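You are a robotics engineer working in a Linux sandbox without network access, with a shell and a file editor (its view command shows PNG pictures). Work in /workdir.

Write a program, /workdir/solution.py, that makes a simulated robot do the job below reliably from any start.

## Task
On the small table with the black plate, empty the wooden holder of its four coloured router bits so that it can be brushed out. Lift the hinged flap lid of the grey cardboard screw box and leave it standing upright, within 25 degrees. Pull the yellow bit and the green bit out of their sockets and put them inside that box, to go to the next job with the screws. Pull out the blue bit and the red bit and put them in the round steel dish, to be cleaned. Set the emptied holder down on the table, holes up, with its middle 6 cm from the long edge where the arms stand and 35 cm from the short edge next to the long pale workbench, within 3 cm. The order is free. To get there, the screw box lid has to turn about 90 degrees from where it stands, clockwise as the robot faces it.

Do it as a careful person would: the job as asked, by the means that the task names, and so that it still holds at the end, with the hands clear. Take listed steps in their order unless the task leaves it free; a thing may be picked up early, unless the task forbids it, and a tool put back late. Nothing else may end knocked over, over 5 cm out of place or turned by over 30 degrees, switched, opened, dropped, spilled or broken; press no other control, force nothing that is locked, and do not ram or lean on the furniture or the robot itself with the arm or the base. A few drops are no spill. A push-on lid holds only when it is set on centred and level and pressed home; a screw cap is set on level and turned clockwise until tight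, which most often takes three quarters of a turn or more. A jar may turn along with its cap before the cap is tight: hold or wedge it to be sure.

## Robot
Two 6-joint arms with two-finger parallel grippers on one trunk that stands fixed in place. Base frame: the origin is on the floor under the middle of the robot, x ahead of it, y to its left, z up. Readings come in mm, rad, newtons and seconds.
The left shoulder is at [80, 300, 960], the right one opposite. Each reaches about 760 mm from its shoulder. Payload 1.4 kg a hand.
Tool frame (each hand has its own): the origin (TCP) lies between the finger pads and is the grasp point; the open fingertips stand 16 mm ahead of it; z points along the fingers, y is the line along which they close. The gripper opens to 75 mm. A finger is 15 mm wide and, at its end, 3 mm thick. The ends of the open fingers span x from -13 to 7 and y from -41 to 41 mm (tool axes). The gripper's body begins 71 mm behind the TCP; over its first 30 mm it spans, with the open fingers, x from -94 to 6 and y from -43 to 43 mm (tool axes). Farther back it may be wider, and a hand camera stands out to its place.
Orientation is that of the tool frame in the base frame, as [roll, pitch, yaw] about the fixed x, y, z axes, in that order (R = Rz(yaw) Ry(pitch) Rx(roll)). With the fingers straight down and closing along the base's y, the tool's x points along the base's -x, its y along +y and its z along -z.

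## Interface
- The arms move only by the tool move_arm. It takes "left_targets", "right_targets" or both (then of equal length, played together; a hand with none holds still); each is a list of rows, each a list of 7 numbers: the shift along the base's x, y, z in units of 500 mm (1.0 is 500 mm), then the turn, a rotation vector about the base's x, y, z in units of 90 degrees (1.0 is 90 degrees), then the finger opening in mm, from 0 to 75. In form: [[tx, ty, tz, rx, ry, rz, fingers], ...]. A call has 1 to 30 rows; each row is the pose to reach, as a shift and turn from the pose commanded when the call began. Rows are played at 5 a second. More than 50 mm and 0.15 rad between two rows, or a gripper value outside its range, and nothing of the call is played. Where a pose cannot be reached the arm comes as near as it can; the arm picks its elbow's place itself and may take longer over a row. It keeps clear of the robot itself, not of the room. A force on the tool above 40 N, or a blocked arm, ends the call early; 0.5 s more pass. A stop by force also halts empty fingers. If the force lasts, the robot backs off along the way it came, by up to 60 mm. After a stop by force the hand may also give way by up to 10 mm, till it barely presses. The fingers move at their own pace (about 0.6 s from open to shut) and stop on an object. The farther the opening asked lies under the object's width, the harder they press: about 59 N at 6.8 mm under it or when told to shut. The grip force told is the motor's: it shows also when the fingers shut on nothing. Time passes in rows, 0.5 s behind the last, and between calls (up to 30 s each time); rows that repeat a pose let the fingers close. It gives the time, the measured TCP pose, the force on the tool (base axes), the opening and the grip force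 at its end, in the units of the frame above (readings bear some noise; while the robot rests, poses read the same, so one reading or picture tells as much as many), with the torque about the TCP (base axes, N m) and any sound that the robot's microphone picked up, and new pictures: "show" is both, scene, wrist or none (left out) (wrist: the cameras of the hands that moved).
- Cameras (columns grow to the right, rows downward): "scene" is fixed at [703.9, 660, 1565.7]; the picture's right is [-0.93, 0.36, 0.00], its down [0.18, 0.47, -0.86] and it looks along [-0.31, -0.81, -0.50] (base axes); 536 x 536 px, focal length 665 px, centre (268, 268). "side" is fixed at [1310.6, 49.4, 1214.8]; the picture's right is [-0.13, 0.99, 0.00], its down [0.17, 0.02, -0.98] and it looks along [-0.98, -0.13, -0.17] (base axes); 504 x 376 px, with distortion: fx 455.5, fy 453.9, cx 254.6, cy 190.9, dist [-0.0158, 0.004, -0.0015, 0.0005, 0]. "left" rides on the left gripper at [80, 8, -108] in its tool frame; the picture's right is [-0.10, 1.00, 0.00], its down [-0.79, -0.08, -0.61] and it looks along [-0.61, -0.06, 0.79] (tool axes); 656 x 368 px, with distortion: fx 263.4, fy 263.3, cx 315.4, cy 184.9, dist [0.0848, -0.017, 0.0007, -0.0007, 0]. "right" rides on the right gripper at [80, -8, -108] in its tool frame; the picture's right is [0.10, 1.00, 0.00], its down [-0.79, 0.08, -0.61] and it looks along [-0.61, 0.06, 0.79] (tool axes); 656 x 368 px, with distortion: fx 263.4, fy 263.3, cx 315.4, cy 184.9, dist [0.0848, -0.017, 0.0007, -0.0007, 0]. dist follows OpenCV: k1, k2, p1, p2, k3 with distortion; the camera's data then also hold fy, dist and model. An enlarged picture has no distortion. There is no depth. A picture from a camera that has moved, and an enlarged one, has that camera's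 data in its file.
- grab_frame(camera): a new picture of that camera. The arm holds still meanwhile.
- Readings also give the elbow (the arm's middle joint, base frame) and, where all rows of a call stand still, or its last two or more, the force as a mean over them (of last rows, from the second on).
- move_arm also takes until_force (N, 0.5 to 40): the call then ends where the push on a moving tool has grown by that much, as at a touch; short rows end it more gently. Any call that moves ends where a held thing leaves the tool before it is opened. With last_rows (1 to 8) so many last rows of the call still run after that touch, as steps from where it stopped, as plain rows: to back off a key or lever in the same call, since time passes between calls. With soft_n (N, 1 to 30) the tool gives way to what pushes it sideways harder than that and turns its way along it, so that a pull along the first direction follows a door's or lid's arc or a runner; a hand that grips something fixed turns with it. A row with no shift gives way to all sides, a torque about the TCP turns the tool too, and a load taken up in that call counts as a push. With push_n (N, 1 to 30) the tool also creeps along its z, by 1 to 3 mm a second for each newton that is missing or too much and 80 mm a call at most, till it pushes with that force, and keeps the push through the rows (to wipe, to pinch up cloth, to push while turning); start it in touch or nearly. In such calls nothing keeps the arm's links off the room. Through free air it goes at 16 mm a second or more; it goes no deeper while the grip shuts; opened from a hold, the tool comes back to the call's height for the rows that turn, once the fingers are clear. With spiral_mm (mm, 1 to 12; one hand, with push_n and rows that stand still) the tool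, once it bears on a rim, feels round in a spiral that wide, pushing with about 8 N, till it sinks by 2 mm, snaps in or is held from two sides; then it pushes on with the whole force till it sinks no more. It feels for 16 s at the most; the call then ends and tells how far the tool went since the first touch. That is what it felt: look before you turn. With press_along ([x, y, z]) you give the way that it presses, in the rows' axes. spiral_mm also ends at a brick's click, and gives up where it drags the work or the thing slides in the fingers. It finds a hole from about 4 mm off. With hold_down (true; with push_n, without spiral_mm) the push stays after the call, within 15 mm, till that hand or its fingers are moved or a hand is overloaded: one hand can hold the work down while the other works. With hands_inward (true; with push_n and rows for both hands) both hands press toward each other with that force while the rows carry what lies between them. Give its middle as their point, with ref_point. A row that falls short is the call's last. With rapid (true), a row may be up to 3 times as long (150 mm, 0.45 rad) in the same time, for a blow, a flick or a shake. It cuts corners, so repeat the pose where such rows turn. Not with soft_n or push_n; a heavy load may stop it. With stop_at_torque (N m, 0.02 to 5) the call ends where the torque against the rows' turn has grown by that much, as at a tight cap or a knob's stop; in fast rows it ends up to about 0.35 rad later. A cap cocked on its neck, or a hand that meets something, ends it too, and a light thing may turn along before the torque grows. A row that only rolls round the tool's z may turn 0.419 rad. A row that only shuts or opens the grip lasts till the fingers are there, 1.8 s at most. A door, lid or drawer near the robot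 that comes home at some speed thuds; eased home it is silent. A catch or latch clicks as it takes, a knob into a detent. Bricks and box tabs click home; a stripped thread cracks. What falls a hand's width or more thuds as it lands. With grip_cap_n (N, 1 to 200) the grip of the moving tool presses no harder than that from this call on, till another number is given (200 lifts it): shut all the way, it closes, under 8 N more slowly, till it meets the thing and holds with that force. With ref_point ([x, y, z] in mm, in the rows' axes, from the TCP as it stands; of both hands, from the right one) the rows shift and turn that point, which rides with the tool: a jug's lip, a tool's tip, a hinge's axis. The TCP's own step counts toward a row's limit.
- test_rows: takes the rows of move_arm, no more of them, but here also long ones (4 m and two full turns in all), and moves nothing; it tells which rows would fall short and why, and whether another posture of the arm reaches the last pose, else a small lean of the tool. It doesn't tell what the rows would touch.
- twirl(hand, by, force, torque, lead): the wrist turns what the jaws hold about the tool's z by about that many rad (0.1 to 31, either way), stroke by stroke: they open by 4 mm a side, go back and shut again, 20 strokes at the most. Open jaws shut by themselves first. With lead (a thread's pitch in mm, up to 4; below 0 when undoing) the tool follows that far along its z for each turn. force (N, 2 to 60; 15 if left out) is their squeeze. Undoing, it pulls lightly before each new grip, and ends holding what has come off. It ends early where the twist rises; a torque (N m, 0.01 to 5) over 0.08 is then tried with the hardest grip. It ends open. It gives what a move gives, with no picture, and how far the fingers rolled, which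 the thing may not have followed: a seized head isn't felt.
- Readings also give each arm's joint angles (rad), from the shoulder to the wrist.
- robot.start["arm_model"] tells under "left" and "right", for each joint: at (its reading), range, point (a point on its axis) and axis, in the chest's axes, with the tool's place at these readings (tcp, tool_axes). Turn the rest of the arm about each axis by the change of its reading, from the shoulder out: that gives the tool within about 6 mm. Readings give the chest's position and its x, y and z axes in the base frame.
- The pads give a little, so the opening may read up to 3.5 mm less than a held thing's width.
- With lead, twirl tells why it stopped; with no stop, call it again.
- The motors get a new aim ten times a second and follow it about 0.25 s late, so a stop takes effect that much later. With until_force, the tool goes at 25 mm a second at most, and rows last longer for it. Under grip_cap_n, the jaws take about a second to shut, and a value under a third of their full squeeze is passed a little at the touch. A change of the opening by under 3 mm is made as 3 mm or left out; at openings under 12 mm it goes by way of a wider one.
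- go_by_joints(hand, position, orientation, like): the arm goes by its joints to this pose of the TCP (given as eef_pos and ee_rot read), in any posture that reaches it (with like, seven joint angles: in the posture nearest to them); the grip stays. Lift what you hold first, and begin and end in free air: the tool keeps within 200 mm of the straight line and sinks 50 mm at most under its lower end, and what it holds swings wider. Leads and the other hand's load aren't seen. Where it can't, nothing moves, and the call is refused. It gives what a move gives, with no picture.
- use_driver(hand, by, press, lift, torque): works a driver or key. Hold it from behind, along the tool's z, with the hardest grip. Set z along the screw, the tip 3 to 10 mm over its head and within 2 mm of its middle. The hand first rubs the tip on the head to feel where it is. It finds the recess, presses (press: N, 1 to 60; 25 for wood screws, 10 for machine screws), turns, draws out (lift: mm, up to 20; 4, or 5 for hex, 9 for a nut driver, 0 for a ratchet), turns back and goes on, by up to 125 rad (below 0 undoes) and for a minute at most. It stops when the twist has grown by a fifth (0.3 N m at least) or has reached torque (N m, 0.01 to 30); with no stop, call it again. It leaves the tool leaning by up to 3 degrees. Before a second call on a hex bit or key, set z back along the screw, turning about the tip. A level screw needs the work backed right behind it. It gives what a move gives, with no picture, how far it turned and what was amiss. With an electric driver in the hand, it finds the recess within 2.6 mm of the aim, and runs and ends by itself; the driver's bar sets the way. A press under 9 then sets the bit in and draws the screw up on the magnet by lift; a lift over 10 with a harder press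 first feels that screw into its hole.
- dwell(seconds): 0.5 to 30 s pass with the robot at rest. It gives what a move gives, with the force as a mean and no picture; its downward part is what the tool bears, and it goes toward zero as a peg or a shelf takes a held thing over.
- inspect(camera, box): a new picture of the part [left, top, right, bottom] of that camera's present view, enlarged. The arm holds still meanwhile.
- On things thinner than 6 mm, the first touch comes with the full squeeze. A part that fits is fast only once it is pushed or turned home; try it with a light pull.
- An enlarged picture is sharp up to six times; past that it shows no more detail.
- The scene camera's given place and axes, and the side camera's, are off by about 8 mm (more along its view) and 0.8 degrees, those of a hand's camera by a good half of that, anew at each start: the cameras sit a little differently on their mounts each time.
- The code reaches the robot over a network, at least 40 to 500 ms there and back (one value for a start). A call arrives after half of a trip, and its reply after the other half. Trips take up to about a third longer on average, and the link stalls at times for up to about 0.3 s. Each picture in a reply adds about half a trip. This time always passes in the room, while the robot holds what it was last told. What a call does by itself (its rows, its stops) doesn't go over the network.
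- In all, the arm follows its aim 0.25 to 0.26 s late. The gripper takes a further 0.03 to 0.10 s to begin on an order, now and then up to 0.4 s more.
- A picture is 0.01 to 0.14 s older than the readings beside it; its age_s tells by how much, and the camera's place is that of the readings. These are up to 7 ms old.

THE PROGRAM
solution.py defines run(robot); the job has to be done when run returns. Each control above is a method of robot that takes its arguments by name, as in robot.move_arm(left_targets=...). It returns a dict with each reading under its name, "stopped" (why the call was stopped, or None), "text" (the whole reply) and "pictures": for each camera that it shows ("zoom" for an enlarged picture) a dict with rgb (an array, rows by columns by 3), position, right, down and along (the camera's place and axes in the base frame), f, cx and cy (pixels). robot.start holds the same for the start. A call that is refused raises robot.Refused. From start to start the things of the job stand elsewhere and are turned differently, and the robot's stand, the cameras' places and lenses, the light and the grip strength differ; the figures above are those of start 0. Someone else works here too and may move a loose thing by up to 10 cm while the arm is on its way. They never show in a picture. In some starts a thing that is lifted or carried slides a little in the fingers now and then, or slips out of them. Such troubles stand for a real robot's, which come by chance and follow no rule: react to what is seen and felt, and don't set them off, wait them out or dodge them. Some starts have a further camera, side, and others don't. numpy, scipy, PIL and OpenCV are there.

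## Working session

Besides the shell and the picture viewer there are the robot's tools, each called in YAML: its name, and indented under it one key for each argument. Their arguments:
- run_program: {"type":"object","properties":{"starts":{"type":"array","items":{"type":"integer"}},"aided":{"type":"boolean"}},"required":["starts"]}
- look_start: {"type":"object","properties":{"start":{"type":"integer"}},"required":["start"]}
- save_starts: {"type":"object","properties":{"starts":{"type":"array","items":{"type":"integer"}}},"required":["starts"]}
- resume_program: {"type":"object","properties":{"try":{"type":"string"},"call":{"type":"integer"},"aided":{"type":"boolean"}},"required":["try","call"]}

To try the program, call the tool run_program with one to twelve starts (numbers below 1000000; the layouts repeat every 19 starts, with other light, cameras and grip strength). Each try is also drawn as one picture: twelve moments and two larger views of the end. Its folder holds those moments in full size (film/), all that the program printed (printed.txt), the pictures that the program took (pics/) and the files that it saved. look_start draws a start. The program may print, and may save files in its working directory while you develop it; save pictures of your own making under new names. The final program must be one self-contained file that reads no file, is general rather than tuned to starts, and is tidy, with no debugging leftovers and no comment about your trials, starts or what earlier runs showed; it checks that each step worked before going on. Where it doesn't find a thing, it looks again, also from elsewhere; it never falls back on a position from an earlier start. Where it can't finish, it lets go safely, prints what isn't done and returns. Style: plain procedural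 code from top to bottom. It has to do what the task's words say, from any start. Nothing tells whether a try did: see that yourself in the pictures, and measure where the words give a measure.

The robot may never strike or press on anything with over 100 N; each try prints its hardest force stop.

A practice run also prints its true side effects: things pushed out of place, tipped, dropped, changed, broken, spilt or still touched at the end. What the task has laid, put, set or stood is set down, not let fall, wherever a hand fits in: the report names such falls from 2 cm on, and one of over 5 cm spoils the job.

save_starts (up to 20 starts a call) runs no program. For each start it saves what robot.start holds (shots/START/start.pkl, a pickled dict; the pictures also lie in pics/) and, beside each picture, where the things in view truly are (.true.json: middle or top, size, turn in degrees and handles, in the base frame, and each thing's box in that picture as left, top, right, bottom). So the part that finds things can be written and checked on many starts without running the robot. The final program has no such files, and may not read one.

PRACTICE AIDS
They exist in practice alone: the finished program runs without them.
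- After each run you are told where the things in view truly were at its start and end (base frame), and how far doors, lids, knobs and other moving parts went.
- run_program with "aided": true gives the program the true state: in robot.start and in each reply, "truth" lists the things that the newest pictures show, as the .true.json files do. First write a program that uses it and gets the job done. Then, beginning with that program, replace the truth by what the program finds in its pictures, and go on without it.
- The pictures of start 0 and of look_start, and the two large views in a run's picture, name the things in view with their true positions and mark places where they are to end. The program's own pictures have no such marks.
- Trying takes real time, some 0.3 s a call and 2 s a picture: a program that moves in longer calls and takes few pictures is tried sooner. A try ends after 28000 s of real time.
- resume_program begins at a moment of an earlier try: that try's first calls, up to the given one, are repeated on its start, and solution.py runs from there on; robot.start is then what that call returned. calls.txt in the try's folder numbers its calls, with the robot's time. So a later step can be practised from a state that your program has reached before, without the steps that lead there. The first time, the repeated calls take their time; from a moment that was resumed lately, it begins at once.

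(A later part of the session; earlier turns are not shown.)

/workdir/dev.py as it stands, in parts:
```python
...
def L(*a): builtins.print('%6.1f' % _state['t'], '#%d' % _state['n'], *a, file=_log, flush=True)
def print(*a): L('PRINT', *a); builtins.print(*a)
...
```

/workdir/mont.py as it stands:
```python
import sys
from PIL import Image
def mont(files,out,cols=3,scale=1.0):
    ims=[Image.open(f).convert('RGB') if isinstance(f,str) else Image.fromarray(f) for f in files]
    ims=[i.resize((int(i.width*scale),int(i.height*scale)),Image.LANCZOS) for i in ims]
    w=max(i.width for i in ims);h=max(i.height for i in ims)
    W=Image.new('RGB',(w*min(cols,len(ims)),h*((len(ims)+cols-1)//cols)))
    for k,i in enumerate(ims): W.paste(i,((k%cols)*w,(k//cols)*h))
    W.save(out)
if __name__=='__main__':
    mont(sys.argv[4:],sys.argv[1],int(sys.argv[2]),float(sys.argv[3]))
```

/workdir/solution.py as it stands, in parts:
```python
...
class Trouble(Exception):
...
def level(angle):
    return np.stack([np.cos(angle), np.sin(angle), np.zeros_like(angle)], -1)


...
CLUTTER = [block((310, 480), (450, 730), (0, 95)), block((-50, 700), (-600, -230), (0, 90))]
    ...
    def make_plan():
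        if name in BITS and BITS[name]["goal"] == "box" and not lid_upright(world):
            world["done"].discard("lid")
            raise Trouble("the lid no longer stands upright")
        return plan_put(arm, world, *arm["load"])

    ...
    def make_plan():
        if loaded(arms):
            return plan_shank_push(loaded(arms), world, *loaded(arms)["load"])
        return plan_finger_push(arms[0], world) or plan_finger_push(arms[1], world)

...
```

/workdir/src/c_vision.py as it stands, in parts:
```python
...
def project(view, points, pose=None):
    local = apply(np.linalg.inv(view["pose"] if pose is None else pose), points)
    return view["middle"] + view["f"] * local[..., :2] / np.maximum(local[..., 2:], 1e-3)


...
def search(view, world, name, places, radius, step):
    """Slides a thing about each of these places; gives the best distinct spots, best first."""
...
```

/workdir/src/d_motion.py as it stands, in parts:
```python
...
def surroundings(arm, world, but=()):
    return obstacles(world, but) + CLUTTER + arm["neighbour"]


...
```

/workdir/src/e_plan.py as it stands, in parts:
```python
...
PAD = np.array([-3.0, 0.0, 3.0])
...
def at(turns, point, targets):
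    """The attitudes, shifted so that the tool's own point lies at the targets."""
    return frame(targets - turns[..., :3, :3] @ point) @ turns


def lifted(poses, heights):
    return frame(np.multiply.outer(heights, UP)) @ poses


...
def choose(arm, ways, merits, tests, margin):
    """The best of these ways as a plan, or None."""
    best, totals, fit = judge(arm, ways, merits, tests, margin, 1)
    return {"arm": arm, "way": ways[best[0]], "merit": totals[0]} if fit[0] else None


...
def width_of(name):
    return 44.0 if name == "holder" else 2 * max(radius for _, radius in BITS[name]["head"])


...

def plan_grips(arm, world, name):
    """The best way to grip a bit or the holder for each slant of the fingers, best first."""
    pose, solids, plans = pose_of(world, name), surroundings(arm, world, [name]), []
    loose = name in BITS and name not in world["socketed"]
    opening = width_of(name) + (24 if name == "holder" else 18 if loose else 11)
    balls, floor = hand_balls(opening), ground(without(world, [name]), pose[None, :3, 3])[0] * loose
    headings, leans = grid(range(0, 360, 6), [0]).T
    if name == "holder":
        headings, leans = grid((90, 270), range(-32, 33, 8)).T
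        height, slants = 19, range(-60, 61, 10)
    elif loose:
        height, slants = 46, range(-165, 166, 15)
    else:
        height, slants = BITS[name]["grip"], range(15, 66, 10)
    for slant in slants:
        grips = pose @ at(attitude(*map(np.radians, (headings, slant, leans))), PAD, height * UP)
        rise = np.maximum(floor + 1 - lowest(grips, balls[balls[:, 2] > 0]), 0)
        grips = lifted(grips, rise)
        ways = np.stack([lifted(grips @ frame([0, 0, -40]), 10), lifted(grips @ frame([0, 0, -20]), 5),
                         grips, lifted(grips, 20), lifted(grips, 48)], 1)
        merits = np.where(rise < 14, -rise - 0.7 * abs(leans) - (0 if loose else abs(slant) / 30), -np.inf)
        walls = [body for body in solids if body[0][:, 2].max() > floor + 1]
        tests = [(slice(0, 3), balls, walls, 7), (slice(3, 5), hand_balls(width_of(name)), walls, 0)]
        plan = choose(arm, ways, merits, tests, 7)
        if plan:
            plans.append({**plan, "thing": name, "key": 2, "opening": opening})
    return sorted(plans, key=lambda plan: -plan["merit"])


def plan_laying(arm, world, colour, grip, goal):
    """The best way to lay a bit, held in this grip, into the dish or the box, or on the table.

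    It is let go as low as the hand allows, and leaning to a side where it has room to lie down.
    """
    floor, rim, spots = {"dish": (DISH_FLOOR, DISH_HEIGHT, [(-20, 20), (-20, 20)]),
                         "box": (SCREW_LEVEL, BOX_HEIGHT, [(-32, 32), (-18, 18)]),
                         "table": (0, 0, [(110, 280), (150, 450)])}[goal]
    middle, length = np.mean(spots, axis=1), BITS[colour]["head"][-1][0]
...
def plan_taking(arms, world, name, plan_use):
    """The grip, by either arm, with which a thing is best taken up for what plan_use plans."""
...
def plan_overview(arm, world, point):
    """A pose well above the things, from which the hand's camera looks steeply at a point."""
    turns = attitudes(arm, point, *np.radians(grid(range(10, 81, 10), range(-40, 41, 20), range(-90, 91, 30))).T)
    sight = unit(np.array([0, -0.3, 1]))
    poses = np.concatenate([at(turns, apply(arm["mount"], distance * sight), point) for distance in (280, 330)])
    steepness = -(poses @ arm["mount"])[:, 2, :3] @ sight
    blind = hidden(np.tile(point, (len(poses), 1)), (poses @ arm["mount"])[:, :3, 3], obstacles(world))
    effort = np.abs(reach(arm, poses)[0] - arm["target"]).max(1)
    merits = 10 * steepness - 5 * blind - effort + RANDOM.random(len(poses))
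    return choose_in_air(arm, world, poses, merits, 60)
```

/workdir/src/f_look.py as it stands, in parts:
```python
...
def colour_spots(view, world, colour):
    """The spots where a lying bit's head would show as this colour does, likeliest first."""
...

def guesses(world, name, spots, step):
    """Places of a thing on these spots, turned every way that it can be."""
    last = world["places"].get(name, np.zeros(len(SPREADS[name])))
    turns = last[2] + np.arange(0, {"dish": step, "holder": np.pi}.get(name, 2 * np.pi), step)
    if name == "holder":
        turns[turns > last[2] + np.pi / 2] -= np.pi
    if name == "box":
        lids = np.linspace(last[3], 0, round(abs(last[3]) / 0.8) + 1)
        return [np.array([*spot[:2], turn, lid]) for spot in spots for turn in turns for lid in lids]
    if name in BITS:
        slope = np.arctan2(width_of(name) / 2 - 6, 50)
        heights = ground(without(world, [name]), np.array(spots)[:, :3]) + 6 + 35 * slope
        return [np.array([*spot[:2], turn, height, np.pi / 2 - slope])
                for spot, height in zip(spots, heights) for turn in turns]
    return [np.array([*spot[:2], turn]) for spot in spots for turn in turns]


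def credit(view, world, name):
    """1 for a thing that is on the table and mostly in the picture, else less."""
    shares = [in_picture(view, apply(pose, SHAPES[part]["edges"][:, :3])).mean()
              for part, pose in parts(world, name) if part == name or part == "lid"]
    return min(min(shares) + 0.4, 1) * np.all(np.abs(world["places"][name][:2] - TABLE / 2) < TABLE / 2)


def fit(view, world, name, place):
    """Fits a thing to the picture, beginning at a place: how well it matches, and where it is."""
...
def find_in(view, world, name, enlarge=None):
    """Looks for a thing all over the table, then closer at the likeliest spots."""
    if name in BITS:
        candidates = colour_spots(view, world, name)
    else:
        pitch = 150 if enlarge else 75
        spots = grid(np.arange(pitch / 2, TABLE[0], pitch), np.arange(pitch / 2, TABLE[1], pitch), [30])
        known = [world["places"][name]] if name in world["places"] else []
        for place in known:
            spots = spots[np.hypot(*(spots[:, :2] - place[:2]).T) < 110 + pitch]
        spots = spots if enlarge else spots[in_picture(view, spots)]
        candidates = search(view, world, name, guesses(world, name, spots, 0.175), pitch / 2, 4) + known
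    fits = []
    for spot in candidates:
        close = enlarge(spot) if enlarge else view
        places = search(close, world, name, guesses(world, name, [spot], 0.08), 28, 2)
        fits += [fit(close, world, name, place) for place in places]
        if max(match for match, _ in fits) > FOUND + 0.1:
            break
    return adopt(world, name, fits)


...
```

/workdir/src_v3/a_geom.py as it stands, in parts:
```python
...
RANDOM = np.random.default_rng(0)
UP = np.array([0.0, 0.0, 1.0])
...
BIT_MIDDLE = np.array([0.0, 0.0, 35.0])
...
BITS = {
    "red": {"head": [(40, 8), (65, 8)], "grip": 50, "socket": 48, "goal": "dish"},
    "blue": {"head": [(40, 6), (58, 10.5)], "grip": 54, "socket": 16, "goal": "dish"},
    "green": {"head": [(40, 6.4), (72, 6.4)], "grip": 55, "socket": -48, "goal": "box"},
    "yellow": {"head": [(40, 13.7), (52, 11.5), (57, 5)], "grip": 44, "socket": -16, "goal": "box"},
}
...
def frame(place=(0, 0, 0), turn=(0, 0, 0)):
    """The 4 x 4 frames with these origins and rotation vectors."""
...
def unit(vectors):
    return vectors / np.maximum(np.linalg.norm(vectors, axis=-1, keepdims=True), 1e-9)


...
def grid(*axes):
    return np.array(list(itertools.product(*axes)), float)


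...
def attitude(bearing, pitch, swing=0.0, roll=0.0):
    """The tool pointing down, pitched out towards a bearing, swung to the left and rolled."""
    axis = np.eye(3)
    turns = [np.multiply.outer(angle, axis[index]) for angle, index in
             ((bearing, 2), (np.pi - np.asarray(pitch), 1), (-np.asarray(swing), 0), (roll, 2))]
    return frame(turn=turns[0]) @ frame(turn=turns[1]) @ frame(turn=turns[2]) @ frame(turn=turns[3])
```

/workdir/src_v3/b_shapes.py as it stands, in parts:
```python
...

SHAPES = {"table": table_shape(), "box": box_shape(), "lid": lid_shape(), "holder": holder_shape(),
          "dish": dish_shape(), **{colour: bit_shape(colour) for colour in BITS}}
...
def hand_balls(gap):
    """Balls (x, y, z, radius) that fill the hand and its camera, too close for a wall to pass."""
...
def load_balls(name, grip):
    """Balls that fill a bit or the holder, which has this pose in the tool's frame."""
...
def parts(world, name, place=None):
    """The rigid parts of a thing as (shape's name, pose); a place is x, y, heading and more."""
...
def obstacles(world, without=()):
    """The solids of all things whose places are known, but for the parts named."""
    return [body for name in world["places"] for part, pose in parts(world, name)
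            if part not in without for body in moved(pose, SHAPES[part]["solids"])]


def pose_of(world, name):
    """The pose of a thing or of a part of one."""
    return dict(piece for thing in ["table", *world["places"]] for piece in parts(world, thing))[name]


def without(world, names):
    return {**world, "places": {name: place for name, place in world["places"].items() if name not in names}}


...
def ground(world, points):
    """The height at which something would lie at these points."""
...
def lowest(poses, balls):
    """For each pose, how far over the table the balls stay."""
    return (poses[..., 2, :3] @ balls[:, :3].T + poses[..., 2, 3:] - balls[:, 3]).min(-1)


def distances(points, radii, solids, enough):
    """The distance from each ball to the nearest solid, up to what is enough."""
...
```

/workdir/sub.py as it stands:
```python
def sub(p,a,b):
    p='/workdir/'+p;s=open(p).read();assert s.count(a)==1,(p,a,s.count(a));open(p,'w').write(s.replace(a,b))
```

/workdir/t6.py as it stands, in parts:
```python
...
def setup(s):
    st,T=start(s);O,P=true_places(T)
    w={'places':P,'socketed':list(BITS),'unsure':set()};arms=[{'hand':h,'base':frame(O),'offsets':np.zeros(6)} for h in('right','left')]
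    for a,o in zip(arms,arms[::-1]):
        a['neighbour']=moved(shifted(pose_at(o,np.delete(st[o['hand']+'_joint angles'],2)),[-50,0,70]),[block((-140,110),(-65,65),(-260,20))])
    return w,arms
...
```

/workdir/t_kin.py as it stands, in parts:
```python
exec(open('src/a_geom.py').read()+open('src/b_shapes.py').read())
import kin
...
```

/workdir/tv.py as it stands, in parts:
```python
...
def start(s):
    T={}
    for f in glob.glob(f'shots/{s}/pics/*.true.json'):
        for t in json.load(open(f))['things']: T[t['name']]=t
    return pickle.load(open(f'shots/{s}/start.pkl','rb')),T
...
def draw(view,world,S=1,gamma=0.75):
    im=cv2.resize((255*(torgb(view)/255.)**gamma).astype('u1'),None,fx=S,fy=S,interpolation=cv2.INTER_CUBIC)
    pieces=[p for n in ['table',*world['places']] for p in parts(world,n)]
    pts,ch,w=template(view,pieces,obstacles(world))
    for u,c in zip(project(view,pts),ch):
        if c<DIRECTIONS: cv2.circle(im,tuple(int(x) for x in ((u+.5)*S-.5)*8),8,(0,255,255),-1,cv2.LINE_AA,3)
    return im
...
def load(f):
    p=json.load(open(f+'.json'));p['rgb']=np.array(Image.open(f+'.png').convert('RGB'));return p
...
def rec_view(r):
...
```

```bash
cd /workdir && cp -r src src_v4 && cat > /tmp/e.py <<'EOF'
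from sub import sub
sub('src/f_look.py','''        slope = np.arctan2(width_of(name) / 2 - 6, 50)
        heights = ground(without(world, [name]), np.array(spots)[:, :3]) + 6 + 35 * slope
        return [np.array([*spot[:2], turn, height, np.pi / 2 - slope])
                for spot, height in zip(spots, heights) for turn in turns]
''','''        floors = ground(without(world, [name]), np.array(spots)[:, :3])
        return [np.array([*spot[:2], turn, floor + height, tilt]) for spot, floor in zip(spots, floors)
                for turn in turns for height, tilt in resting_poses(name)]
''')
sub('src/b_shapes.py','''SHAPES = {"table"''','''def resting_poses(colour):
    """The ways in which a bit can lie on a flat floor, as (height of its middle, tilt)."""
    profile = [(0, 6), *BITS[colour]["head"]]
    faces = ConvexHull([(z, side * radius) for z, radius in profile for side in (-1, 1)]).equations
    return [(-along * BIT_MIDDLE[2] - offset, np.arccos(-along)) for along, out, offset in faces if out > 0.1]


SHAPES = {"table"''')
EOF
PYTHONPATH=. python /tmp/e.py && cat > t25.py <<'EOF'
from tv import *
for c in BITS: print(c,[(round(h,1),round(np.degrees(t))) for h,t in resting_poses(c)])
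R=pickle.load(open('runs/015_start55/rec.pkl','rb'));ims=[]
for r in R:
    if 106<=r['n']<=204:
        v,w,arm=rec_view(r);w['places']={k:p for k,p in r['places'].items() if k!='yellow' and k not in arm['load'][:1]};w['socketed']=[]
        t=time.time();ok=find_in(v,w,'yellow');p=w['places'].get('yellow')
        print(r['n'],ok,ok and np.r_[p[:2],np.degrees(p[2])%360,p[3],np.degrees(p[4])],ok and '%.2f'%fit(v,w,'yellow',p)[0],'%.1fs'%(time.time()-t))
        if ok and len(ims)<12:
            u=project(v,np.array([170,106,20.]))*3;im=np.pad(draw(v,w,3),((200,200),(200,200),(0,0)));ims.append(im[int(u[1])+50:int(u[1])+350,int(u[0])+50:int(u[0])+350])
Image.fromarray(np.vstack([np.hstack(ims[i:i+4]) for i in (0,4)])).save('pics/y55.png')
EOF
python t25.py
```

```text
red [(np.float64(8.0), 90), (np.float64(7.7), 87)]
blue [(np.float64(8.7), 86)]
green [(np.float64(6.4), 90), (np.float64(6.3), 89)]
yellow [(np.float64(12.5), 79), (np.float64(14.4), 100), (np.float64(20.5), 142)]
106 True [177.76 103.38 100.2   20.47 144.35] 0.53 0.5s
109 True [169.14 109.09 106.12  20.45 143.44] 0.69 0.5s
112 True [170.43 109.64 103.2   20.43 143.21] 0.68 0.5s
114 True [169.23 109.43 104.68  20.47 143.06] 0.67 0.5s
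117 True [176.9  109.39 156.29  12.48  79.35] 0.62 0.5s
119 True [177.63 109.41 155.29  12.45  79.65] 0.60 0.5s
122 True [171.59 107.94 109.78  20.2  141.85] 0.53 0.5s
124 True [176.37 106.05 133.05  12.49  79.31] 0.54 0.5s
126 True [176.56 106.15 133.25  12.47  79.41] 0.54 0.5s
129 True [170.74 109.59 105.42  20.3  143.67] 0.64 0.5s
131 True [181.18 106.69 142.66  14.38 100.43] 0.56 0.5s
134 True [170.34 110.09 105.3   20.42 143.86] 0.63 0.5s
136 True [168.91 110.22 106.55  20.46 143.06] 0.67 0.5s
138 True [168.59 110.07 105.73  20.49 143.22] 0.65 0.5s
140 True [169.85 109.94 105.13  20.37 144.14] 0.64 0.5s
142 True [177.1  108.11 148.66  12.51  79.44] 0.61 0.5s
144 True [176.76 107.98 147.07  12.49  79.26] 0.61 0.5s
146 True [169.   109.28  98.98  20.37 142.54] 0.59 0.5s
149 True [170.35 110.24 104.38  20.47 144.13] 0.64 0.5s
153 True [170.14 109.87 105.78  20.62 144.24] 0.61 0.5s
155 False False False 0.0s
159 False False False 0.0s
161 False False False 0.0s
163 True [168.32 109.93 107.94  20.42 142.72] 0.58 0.5s
165 False False False 0.0s
167 True [165.37 106.68  66.82  12.5   79.22] 0.58 0.4s
169 False False False 0.0s
171 False False False 0.0s
173 False False False 0.0s
177 False False False 0.0s
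179 True [169.69 109.19 104.38  20.39 143.98] 0.67 0.5s
181 False False False 0.0s
183 True [176.63 108.33 147.65  12.5   79.04] 0.57 0.5s
185 True [176.26 107.99 146.7   12.47  78.79] 0.57 0.5s
188 True [180.44 100.12 107.15  20.43 142.35] 0.55 0.9s
190 True [173.98 105.86 132.59  12.49  79.61] 0.54 0.5s
192 True [166.84 109.48 106.26  20.41 143.84] 0.64 0.5s
195 True [169.45 109.7  107.13  20.37 142.62] 0.58 0.5s
197 True [170.79 104.31 108.61  12.44  78.97] 0.54 0.5s
199 True [175.06 112.03 160.46  12.41  78.62] 0.64 0.5s
201 True [172.6  109.14 110.4   20.3  143.  ] 0.69 0.5s
204 True [171.61 109.26 115.63  20.75 141.76] 0.66 0.5s
```

View /workdir/pics/y55.png

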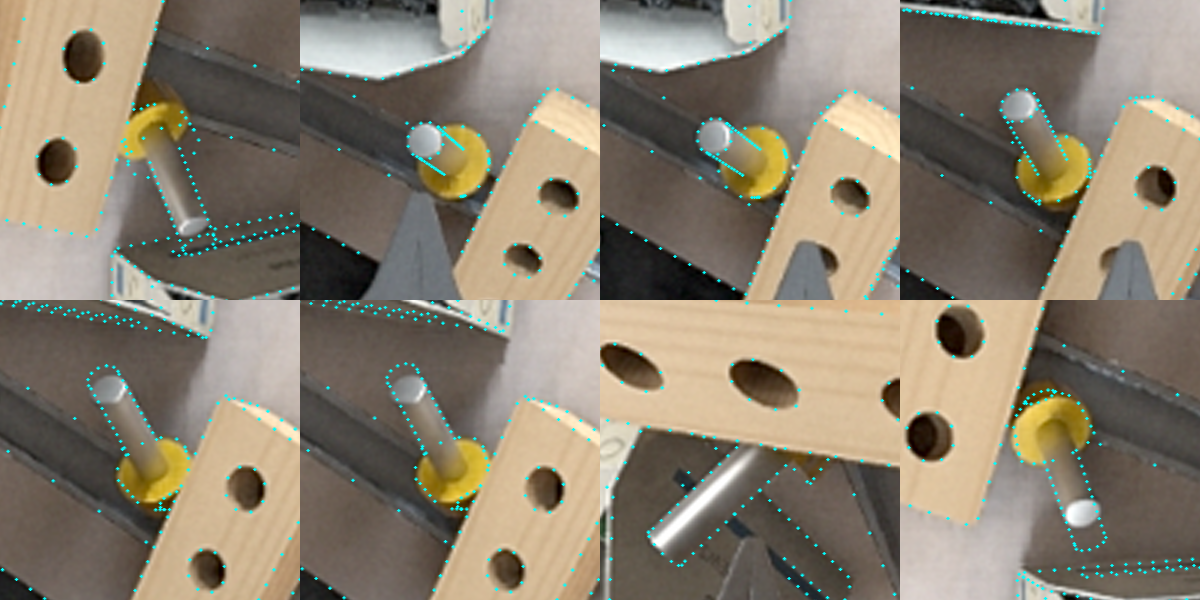

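```bash
cd /workdir && cat > t25.py <<'EOF'
from tv import *
R=pickle.load(open('runs/015_start55/rec.pkl','rb'));ims=[]
true=np.array([169.3,109.7,np.radians(105),20.5,np.radians(143.5)])
for r in R:
    if 106<=r['n']<=204:
        v,w,arm=rec_view(r);w['places']={k:p for k,p in r['places'].items() if k!='yellow' and k not in arm['load'][:1]};w['socketed']=[]
        c=colour_spots(v,w,'yellow')
        if not len(c): print(r['n'],'none %.2f'%fit(v,w,'yellow',true)[0]);continue
        pl=search(v,w,'yellow',guesses(w,'yellow',c[:1],0.08),28,2)
        print(r['n'],'true %.2f'%fit(v,w,'yellow',true)[0],' '.join('%d/%d:%.2f'%(np.degrees(p[4]),np.degrees(p[2])%360,fit(v,w,'yellow',p)[0]) for p in pl))
EOF
python t25.py
```

```text
106 true 0.58 142/96:0.52 100/128:0.52 142/114:0.51 142/142:0.45
109 true 0.69 142/100:0.69 142/192:0.46 142/220:0.46 142/128:0.51
112 true 0.68 142/100:0.69 100/178:0.58 79/192:0.53 100/210:0.52
114 true 0.67 100/169:0.55 79/146:0.58 142/100:0.67 79/178:0.53
117 true 0.62 100/142:0.56 100/169:0.54 79/160:0.64 142/151:0.52
119 true 0.63 100/142:0.57 79/155:0.60 100/169:0.53 142/151:0.52
122 true 0.52 142/343:0.40 100/320:0.45 142/13:0.37 142/114:0.51
124 true 0.61 79/110:0.49 79/132:0.55 79/91:0.51 79/155:0.49
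126 true 0.62 79/132:0.55 100/128:0.53 100/146:0.45 79/96:0.47
129 true 0.63 100/142:0.60 79/151:0.56 100/169:0.49 142/105:0.64
131 true 0.60 100/169:0.50 100/142:0.56 79/151:0.53 79/174:0.51
134 true 0.63 142/100:0.65 100/233:0.49 100/206:0.53 79/192:0.58
136 true 0.67 142/105:0.67 100/128:0.49 100/192:0.52 100/165:0.46
138 true 0.66 142/100:0.65 100/192:0.54 100/132:0.47 79/110:0.49
140 true 0.64 142/100:0.62 79/192:0.59 100/206:0.55 100/229:0.51
142 true 0.62 79/146:0.60 100/169:0.51 100/137:0.58 79/110:0.49
144 true 0.62 79/146:0.61 100/169:0.51 100/132:0.57 79/169:0.56
146 true 0.64 142/96:0.60 100/197:0.53 100/233:0.48 79/192:0.56
149 true 0.64 142/100:0.63 100/165:0.57 100/215:0.51 100/197:0.51
153 true 0.60 142/105:0.60 79/210:0.35 79/192:0.43 142/128:0.46
155 none 0.00
159 none 0.00
161 none 0.00
163 true 0.60 142/110:0.57 79/110:0.46 142/91:0.50 100/110:0.47
165 none 0.00
167 true 0.00 100/114:0.00 142/82:0.00 79/68:0.52 142/110:0.00
169 none 0.00
171 none 0.00
173 none 0.00
177 none 0.00
179 true 0.66 100/178:0.55 142/100:0.64 142/155:0.51 79/187:0.53
181 none 0.00
183 true 0.63 79/146:0.57 100/169:0.53 100/137:0.56 79/174:0.55
185 true 0.65 100/169:0.53 100/137:0.53 79/146:0.57 79/169:0.54
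188 true 0.59 142/105:0.55 142/357:0.39 142/87:0.45 142/64:0.43
190 true 0.61 79/128:0.53 79/110:0.49 100/100:0.50 100/128:0.51
192 true 0.62 100/123:0.55 79/132:0.53 79/87:0.45 142/105:0.64
195 true 0.58 79/114:0.52 100/87:0.43 142/110:0.58 79/91:0.42
197 true 0.59 79/110:0.53 79/132:0.50 100/110:0.47 100/87:0.44
199 true 0.62 79/160:0.65 100/146:0.57 100/169:0.54 100/187:0.49
201 true 0.68 142/110:0.68 142/91:0.67 142/128:0.52 142/55:0.56
204 true 0.69 142/96:0.61 142/119:0.66 142/142:0.48 142/55:0.54
```

```bash
cd /workdir && cat > /tmp/e.py <<'EOF'
from sub import sub
import re
s=open('/workdir/src/f_look.py').read()
a=s.index('def guesses(');b=s.index('def credit(')
s=s[:a]+'''def stances(world, name, spot):
    """What the numbers after a thing's heading may be: a bit's height and tilt, the lid's angle."""
    if name in BITS:
        floor = ground(without(world, [name]), [spot])[0]
        return [(floor + height, tilt) for height, tilt in resting_poses(name)]
    if name == "box":
        lid = world["places"][name][3] if name in world["places"] else 0
        return [(angle,) for angle in np.linspace(lid, 0, round(abs(lid) / 0.8) + 1)]
    return [()]


def guesses(world, name, spots, step, stances):
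    """Places of a thing on these spots, in these stances, turned every way that it can be."""
    last = world["places"][name][2] if name in world["places"] else 0
    span = {"dish": step, "holder": np.pi}.get(name, 2 * np.pi)
    turns = last + (np.arange(0, span, step) + span / 2) % span - span / 2
    return [np.array([*spot[:2], turn, *stance]) for spot in spots for turn in turns for stance in stances]


'''+s[b:]
open('/workdir/src/f_look.py','w').write(s)
sub('src/f_look.py','''        candidates = search(view, world, name, guesses(world, name, spots, 0.175), pitch / 2, 4) + known
''','''        places = guesses(world, name, spots, 0.175, stances(world, name, None))
        candidates = search(view, world, name, places, pitch / 2, 4) + known
''')
sub('src/f_look.py','''        places = search(close, world, name, guesses(world, name, [spot], 0.08), 28, 2)
        fits += [fit(close, world, name, place) for place in places]
''','''        for stance in stances(world, name, spot):
            places = search(close, world, name, guesses(world, name, [spot], 0.08, [stance]), 28, 2)
            fits += [fit(close, world, name, place) for place in places]
''')
sub('src/e_plan.py','''    sight = unit(np.array([0, -0.3, 1]))
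''','''    holds_holder = arm["load"][:1] == ("holder",)
    sight = unit(np.array([0.6 * holds_holder, -0.3, 1]))
''')
sub('src/e_plan.py','''    merits = 10 * steepness - 5 * blind - effort + RANDOM.random(len(poses))
''','''    merits = 10 * steepness - 5 * blind - effort + RANDOM.random(len(poses))
    if holds_holder:
        merits += 15 * (poses @ arm["load"][1])[:, 2, 2]
''')
EOF
PYTHONPATH=. python /tmp/e.py && cat t20.py && cat > t25.py <<'EOF'
from tv import *
R=pickle.load(open('runs/015_start55/rec.pkl','rb'));ims=[]
for r in R:
    if 106<=r['n']<=204:
        v,w,arm=rec_view(r);w['places']={k:p for k,p in r['places'].items() if k!='yellow' and k not in arm['load'][:1]};w['socketed']=[]
        t=time.time();ok=find_in(v,w,'yellow');p=w['places'].get('yellow')
        if ok: print(r['n'],np.r_[p[:2],np.degrees(p[2])%360,np.degrees(p[4])].round(),'%.2f'%fit(v,w,'yellow',p)[0],end=' | ')
EOF
python t25.py
```

```text
exec(open('t6.py').read().split("if __name__")[0])
def d(p):
    if not p: return 'NONE'
    return '%s%.0f/%.2f'%(p['arm']['hand'][0],p['merit'],reach(p['arm'],p['way'])[0][:,2].min())
def chain(arms,w,n,use):
    g=plan_taking(arms,w,n,use)
    if not g: return n[0]+' NONE',None
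    grip=squared(n,np.linalg.inv(g["way"][2])@pose_of(w,n));p=use(g['arm'],w,n,grip)
    t=n[0]+' '+d(g)+' s%.0f>'%np.degrees(np.arccos(-grip[2,2]))+d(p)[1:]
    if p and n in BITS and use is plan_put: t+=' f%.0f'%(apply(p['way'][3]@grip,38*UP)[2]-9-(15 if BITS[n]['goal']=='box' else 4))+' t%.0f'%np.degrees(np.arccos((p['way'][3]@grip)[2,2]))
    return t,p
def whole(w,arms):
    out=[];P=w['places']
    for n in ('red','blue','green','yellow','holder'):
        if n=='green':
            p=plan_finger_push(arms[0],w) or plan_finger_push(arms[1],w);out.append('LID '+d(p))
            if not p or p['merit']<-18: out.append('SHANK '+chain(arms,w,'green',plan_shank_push)[0])
            P['box'][3]=1.6
        out.append(chain(arms,w,n,plan_put)[0])
        if n in BITS: w['socketed'].remove(n)
    return ' | '.join(out)
if __name__=='__main__':
  for s in map(int,sys.argv[1:]):
    w,arms=setup(s);t0=time.time();print(s,whole(w,arms),'%.0fs'%(time.time()-t0),flush=True)
106 [168. 105.  89.  79.] 0.56 | 109 [169. 109. 106. 143.] 0.69 | 112 [170. 110. 103. 143.] 0.68 | 114 [169. 109. 105. 143.] 0.67 | 117 [177. 109. 156.  79.] 0.62 | 119 [178. 109. 155.  80.] 0.60 | 122 [172. 108. 110. 142.] 0.53 | 124 [170. 110. 106. 143.] 0.61 | 126 [169. 110. 108. 143.] 0.59 | 129 [171. 110. 105. 144.] 0.64 | 131 [171. 109. 106. 144.] 0.60 | 134 [170. 110. 105. 144.] 0.63 | 136 [169. 110. 107. 143.] 0.67 | 138 [169. 110. 106. 143.] 0.65 | 140 [170. 110. 105. 144.] 0.64 | 142 [170. 109. 105. 144.] 0.62 | 144 [170. 110. 105. 144.] 0.62 | 146 [169. 109.  99. 143.] 0.59 | 149 [170. 110. 104. 144.] 0.64 | 153 [170. 110. 106. 144.] 0.61 | 163 [168. 110. 108. 143.] 0.58 | 167 [162. 109.  48.  79.] 0.59 | 179 [170. 109. 104. 144.] 0.67 | 183 [169. 109. 106. 144.] 0.63 | 185 [170. 109. 104. 144.]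 0.65 | 188 [180. 100. 107. 142.] 0.55 | 190 [167. 110. 106. 143.] 0.63 | 192 [167. 109. 106. 144.] 0.64 | 195 [169. 110. 107. 143.] 0.58 | 197 [169. 109. 107. 144.] 0.61 | 199 [175. 112. 160.  79.] 0.64 | 201 [173. 109. 110. 143.] 0.69 | 204 [172. 109. 116. 142.] 0.66 | 
```

```bash
cd /workdir && sed -n 1,25p t6.py | cut -c1-220; cat > t26.py <<'EOF'
exec(open('t6.py').read().split("if __name__")[0])
rng=np.random.default_rng(int(sys.argv[1]));res=[]
for k in range(int(sys.argv[2])):
    s=rng.integers(19);w,arms=setup(s);P=w['places'];n=rng.choice(list(BITS))
    order=['red','blue','green','yellow'];w['socketed']=order[order.index(n)+1:]
    if BITS[n]['goal']=='box': P['box'][3]=1.6
    while True:
        a=P['holder'][:2]+[0,BITS[n]['socket']];b=P[BITS[n]['goal']][:2]
        xy=a+rng.random()*(b-a)+rng.normal(0,35,2);rp=resting_poses(n);h,t=rp[rng.integers(len(rp))]
        place=np.array([*xy,rng.uniform(0,6.3),h,t]);pose=parts(w,n,place)[0][1];B=load_balls(n,pose)
        gap=distances(B[:,:3],B[:,3],obstacles(w),50).min()
        if gap>0.5 and ground(w,B[:,:3]).max()==0 and xy.min()>30: break
    P[n]=place;t0=time.time();p=plan_taking(arms,w,n,plan_put)
    p2=p
    if not p and not w['socketed'] or not p:
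        P['holder']=np.array([60,350,0]);w['socketed']=[];p2=plan_taking(arms,w,n,plan_put)
    res.append((bool(p),bool(p2)))
    if not p or p['merit']<-15: print(s,n,'xy',xy.round(),'tilt %.0f gap %.0f'%(np.degrees(t),gap),p and round(p['merit']),p2 and round(p2['merit']),'grips',[len(plan_grips(a,w,n)) for a in arms],flush=True)
print(np.mean(res,0))
EOF
(python t26.py 1 40 > o1.txt & python t26.py 2 40 > o2.txt; wait); cat o1.txt o2.txt
```

```text
exec(open('tv.py').read())
def desc(p):
    if p is None: return 'NONE'
    arm=p['arm'];q=reach(arm,p['way'][p['key']])[0];return '%s m%.0f p%.0f s%.0f r%.0f'%(arm['hand'][0],p['merit'],180-np.degrees(q[1:4].sum()),np.degrees(q[4])-90,np.degrees(q[5]))
def setup(s):
    st,T=start(s);O,P=true_places(T)
    w={'places':P,'socketed':list(BITS),'unsure':set()};arms=[{'hand':h,'base':frame(O),'offsets':np.zeros(6)} for h in('right','left')]
    for a,o in zip(arms,arms[::-1]):
        a['neighbour']=moved(shifted(pose_at(o,np.delete(st[o['hand']+'_joint angles'],2)),[-50,0,70]),[block((-140,110),(-65,65),(-260,20))])
    return w,arms
if __name__=='__main__':
  for s in map(int,sys.argv[1:]):
    w,arms=setup(s);P=w['places'];out=[]
    for n in ('red','blue','lid','green','yellow'):
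        if n=='lid':
            p=plan_lid(arms[0],w,1.64);out.append('LID '+desc(p));P['box'][3]=1.6
        else:
            g=plan_carry(arms,w,n)
            out.append(n[0]+' '+(desc(g)[:5]+' > '+desc(plan_put(g['arm'],w,n,np.linalg.inv(g['way'][2])@pose_of(w,n))) if g else 'NONE'))
            w['socketed'].remove(n)
    print(s,' | '.join(out),flush=True)
16 yellow xy [175. 150.] tilt 142 gap 13 -15 -15 grips [1, 0]
12 blue xy [190. 232.] tilt 86 gap 21 -18 -18 grips [9, 2]
15 green xy [178. 106.] tilt 90 gap 16 -21 -21 grips [6, 0]
2 blue xy [ 86. 209.] tilt 86 gap 13 None -7 grips [4, 6]
11 red xy [217. 206.] tilt 90 gap 22 None -20 grips [1, 2]
16 yellow xy [176. 108.] tilt 100 gap 8 None -9 grips [12, 1]
17 yellow xy [174. 126.] tilt 100 gap 10 None -9 grips [8, 2]
3 blue xy [233. 269.] tilt 86 gap 33 -25 -25 grips [1, 2]
10 blue xy [186. 213.] tilt 86 gap 14 -28 -28 grips [1, 1]
15 yellow xy [240. 128.] tilt 100 gap 28 -20 -20 grips [1, 0]
2 red xy [197. 228.] tilt 87 gap 17 -16 -16 grips [6, 0]
0 yellow xy [169. 117.] tilt 79 gap 6 None -4 grips [11, 1]
18 blue xy [280. 222.] tilt 86 gap 18 None -21 grips [1, 1]
5 green xy [198.  97.] tilt 90 gap 2 -21 -21 grips [2, 0]
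18 yellow xy [248. 177.] tilt 100 gap 12 -17 -17 grips [5, 0]
8 red xy [224. 204.] tilt 90 gap 34 -22 -22 grips [1, 0]
[0.85 1.  ]
15 blue xy [307. 208.] tilt 86 gap 19 None None grips [0, 0]
9 red xy [176. 241.] tilt 87 gap 9 None None grips [0, 0]
2 green xy [176.  81.] tilt 89 gap 18 -34 -34 grips [4, 0]
2 yellow xy [297. 137.] tilt 142 gap 27 None None grips [0, 0]
17 yellow xy [182.  87.] tilt 100 gap 4 None None grips [0, 0]
5 green xy [184.  87.] tilt 90 gap 7 -23 -23 grips [3, 0]
9 red xy [112. 290.] tilt 90 gap 8 -22 -22 grips [2, 1]
14 green xy [244. 109.] tilt 89 gap 2 None None grips [0, 0]
18 blue xy [209. 195.] tilt 86 gap 39 None -7 grips [2, 0]
15 red xy [164. 243.] tilt 87 gap 14 None None grips [0, 0]
0 blue xy [217. 207.] tilt 86 gap 10 None None grips [0, 0]
4 yellow xy [169.  80.] tilt 142 gap 4 None -1 grips [7, 1]
2 blue xy [171. 206.] tilt 86 gap 9 None -8 grips [6, 3]
16 yellow xy [187. 136.] tilt 100 gap 22 None -3 grips [8, 2]
6 yellow xy [176. 149.] tilt 142 gap 6 -18 -18 grips [2, 0]
8 yellow xy [296. 104.] tilt 79 gap 13 None -40 grips [1, 0]
4 blue xy [261. 176.] tilt 86 gap 9 None None grips [0, 0]
15 red xy [217. 188.] tilt 90 gap 10 -17 -17 grips [1, 0]
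11 red xy [276. 235.] tilt 87 gap 7 None None grips [0, 0]
[0.65 0.78]
```

```bash
cd /workdir && cat > /tmp/e.py <<'EOF'
from sub import sub
s=open('/workdir/src/e_plan.py').read()
a=s.index('def plan_grips(');b=s.index('def plan_laying(')
s=s[:a]+'''def plan_grips(arm, world, name):
    """The best way to grip a bit or the holder at each height and slant, best first.

    A loose bit may also be taken by its shank.
    """
    pose, plans = pose_of(world, name), []
    loose = name in BITS and name not in world["socketed"]
    floor = ground(without(world, [name]), pose[None, :3, 3])[0] * loose
    walls = [body for body in surroundings(arm, world, [name]) if body[0][:, 2].max() > floor + 1]
    headings, leans = grid(range(0, 360, 6), [0]).T
    if name == "holder":
        headings, leans = grid((90, 270), range(-32, 33, 8)).T
        choices = grid([19], range(-60, 61, 10), [24])
    elif loose:
        choices = grid((46, 27, 10), range(-165, 166, 15), [15])
    else:
        choices = grid([BITS[name]["grip"]], range(15, 66, 10), [11])
    for height, slant, play in choices:
        width = 12 if loose and height < 40 else width_of(name)
        balls = hand_balls(width + play)
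        grips = pose @ at(attitude(*map(np.radians, (headings, slant, leans))), PAD, height * UP)
        rise = np.maximum(floor + 1 - lowest(grips, balls[balls[:, 2] > 0]), 0)
        grips = lifted(grips, rise)
        ways = np.stack([lifted(grips @ frame([0, 0, -40]), 10), lifted(grips @ frame([0, 0, -20]), 5),
                         grips, lifted(grips, 20), lifted(grips, 48)], 1)
        awkward = (46 - height) / 6 if loose else abs(slant) / 30 + 0.7 * abs(leans)
        tests = [(slice(0, 3), balls, walls, 7), (slice(3, 5), hand_balls(width), walls, 0)]
        plan = choose(arm, ways, np.where(rise < 14, -rise - awkward, -np.inf), tests, 7)
        if plan:
            plans.append({**plan, "thing": name, "key": 2, "opening": width + play})
    return sorted(plans, key=lambda plan: -plan["merit"])


'''+s[b:]
s=s.replace('for height, slant, play in choices','for height, slant, room in choices').replace('width + play','width + room')
open('/workdir/src/e_plan.py','w').write(s)
EOF
PYTHONPATH=. python /tmp/e.py; (time python t26.py 1 40 > o1.txt & python t26.py 2 40 > o2.txt; wait); cat o1.txt o2.txt
```

```text
8 green xy [244.  70.] tilt 89 gap 50 -15 -15 grips [18, 0]
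15 green xy [178. 106.] tilt 90 gap 16 -16 -16 grips [11, 0]
2 blue xy [ 86. 209.] tilt 86 gap 13 -17 -17 grips [12, 20]
11 red xy [217. 206.] tilt 90 gap 22 -15 -15 grips [4, 6]
17 yellow xy [174. 126.] tilt 100 gap 10 -19 -19 grips [4, 0]
3 blue xy [233. 269.] tilt 86 gap 33 -24 -24 grips [1, 3]
15 yellow xy [240. 128.] tilt 100 gap 28 -18 -18 grips [5, 3]
0 yellow xy [169. 117.] tilt 79 gap 6 None -4 grips [31, 1]
18 blue xy [280. 222.] tilt 86 gap 18 None -23 grips [2, 1]
5 green xy [198.  97.] tilt 90 gap 2 -21 -21 grips [2, 0]
8 red xy [224. 204.] tilt 90 gap 34 -21 -21 grips [1, 5]
[0.95 1.  ]
15 blue xy [307. 208.] tilt 86 gap 19 None -52 grips [1, 0]
9 red xy [176. 241.] tilt 87 gap 9 None None grips [0, 0]
17 yellow xy [182.  87.] tilt 100 gap 4 -22 -22 grips [1, 0]
5 green xy [184.  87.] tilt 90 gap 7 -17 -17 grips [5, 0]
14 green xy [244. 109.] tilt 89 gap 2 None None grips [0, 0]
18 blue xy [209. 195.] tilt 86 gap 39 -16 -16 grips [6, 6]
15 red xy [164. 243.] tilt 87 gap 14 -20 -20 grips [9, 4]
0 blue xy [217. 207.] tilt 86 gap 10 -16 -16 grips [12, 0]
2 blue xy [171. 206.] tilt 86 gap 9 -20 -20 grips [3, 4]
8 yellow xy [296. 104.] tilt 79 gap 13 -19 -19 grips [2, 0]
4 blue xy [261. 176.] tilt 86 gap 9 None None grips [0, 0]
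11 red xy [276. 235.] tilt 87 gap 7 None None grips [0, 0]
[0.88 0.9 ]
real	2m13.431s
user	2m10.736s
sys	0m1.683s
```

```bash
cd /workdir && cat > fake.py <<'EOF'


# ---- injected troubles (development only)
_F = {'rng': None, 'drop': {}, 'moves': set(), 'count': 0}
_run2 = run
def run(robot):
    rng = _F['rng'] = np.random.default_rng(int(robot.start['pictures']['scene']['rgb'].sum()))
    _F['drop'] = {n: int(rng.integers(4, 26)) for n in rng.choice([*BITS, 'holder'], N_DROPS, replace=False)}
    _F['moves'] = set(rng.choice(11, N_MOVES, replace=False))
    L('PRINT fakes', _F['drop'], sorted(map(int, _F['moves'])))
    _run2(robot)
class _Dropper:
    def __init__(s, robot, arm): s.robot, s.arm = robot, arm
    def move_arm(s, **kw):
        (key, rows), = kw.items(); name = s.arm['load'][0]; k = _F['drop'][name]
        if k >= len(rows): _F['drop'][name] -= len(rows); return s.robot.move_arm(**kw)
        del _F['drop'][name]; L('PRINT FAKE DROP', name)
        here = rows[k][:6]; gap = min(s.arm['gap'] + 12, 75)
        first = rows[:k + 1] + [here + [gap]] * 3
        s.robot.move_arm(**{key: first[-30:]})
        base = Rotation.from_rotvec(np.array(here[3:]) * np.pi / 2)
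        rest = [[*(np.array(r[:3]) - here[:3]), *((Rotation.from_rotvec(np.array(r[3:6]) * np.pi / 2) * base.inv()).as_rotvec() / (np.pi / 2)), 0] for r in rows[k:]]
        return s.robot.move_arm(**{key: [[float(x) for x in r] for r in rest + [rest[-1]] * 5]})
_play = play
def play(robot, arm, commands):
    _play(_Dropper(robot, arm) if arm['load'] and arm['load'][0] in _F['drop'] else robot, arm, commands)
_approach = approach
def approach(robot, arms, world, make_plan):
    k = _F['count']; _F['count'] += 1; rng = _F['rng']; todo = [k in _F['moves']]
    def plan():
        if todo[0]:
            todo[0] = False; p = make_plan(); name = p and ('holder' if p['thing'] in world['socketed'] else p['thing'])
            if name in world['places']:
                old = world['places'][name]; others = obstacles(without(world, [name])) + CLUTTER
                for _ in range(200):
                    new = old.copy(); new[:2] += rng.uniform(25, 100) * level(np.array(rng.uniform(0, 6.3)))[:2]; new[2] += rng.uniform(-0.3, 0.3)
                    world['places'][name] = new
                    pts = np.concatenate([c for c, _ in obstacles(without(world, {*world['places']} - {name}))])
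                    if pts[:, :2].min() > 0 and distances(pts, np.zeros(len(pts)), others, 50).min() > 15 and distances(np.concatenate([c for c, _ in others]), np.zeros(1), obstacles(without(world, {*world['places']} - {name})), 50).min() > 15:
                        p = make_plan()
                        if p: L('PRINT FAKE MOVE', name, (old - new)[:2]); return p
                world['places'][name] = old
        return make_plan()
    return _approach(robot, arms, world, plan)
EOF
cat > build.sh <<'EOF'
#!/bin/bash
cd /workdir
if [ "$1" = final ]; then cat src/*.py > solution.py
elif [ "$1" = fake ]; then (cat src/*.py dev.py fake.py; echo "N_DROPS, N_MOVES = $2, $3") > solution.py
else cat src/*.py dev.py > solution.py; fi
python -m py_compile solution.py && rm -rf __pycache__
EOF
./build.sh fake 0 3; tail -1 solution.py
```

```text
N_DROPS, N_MOVES = 0, 3
```

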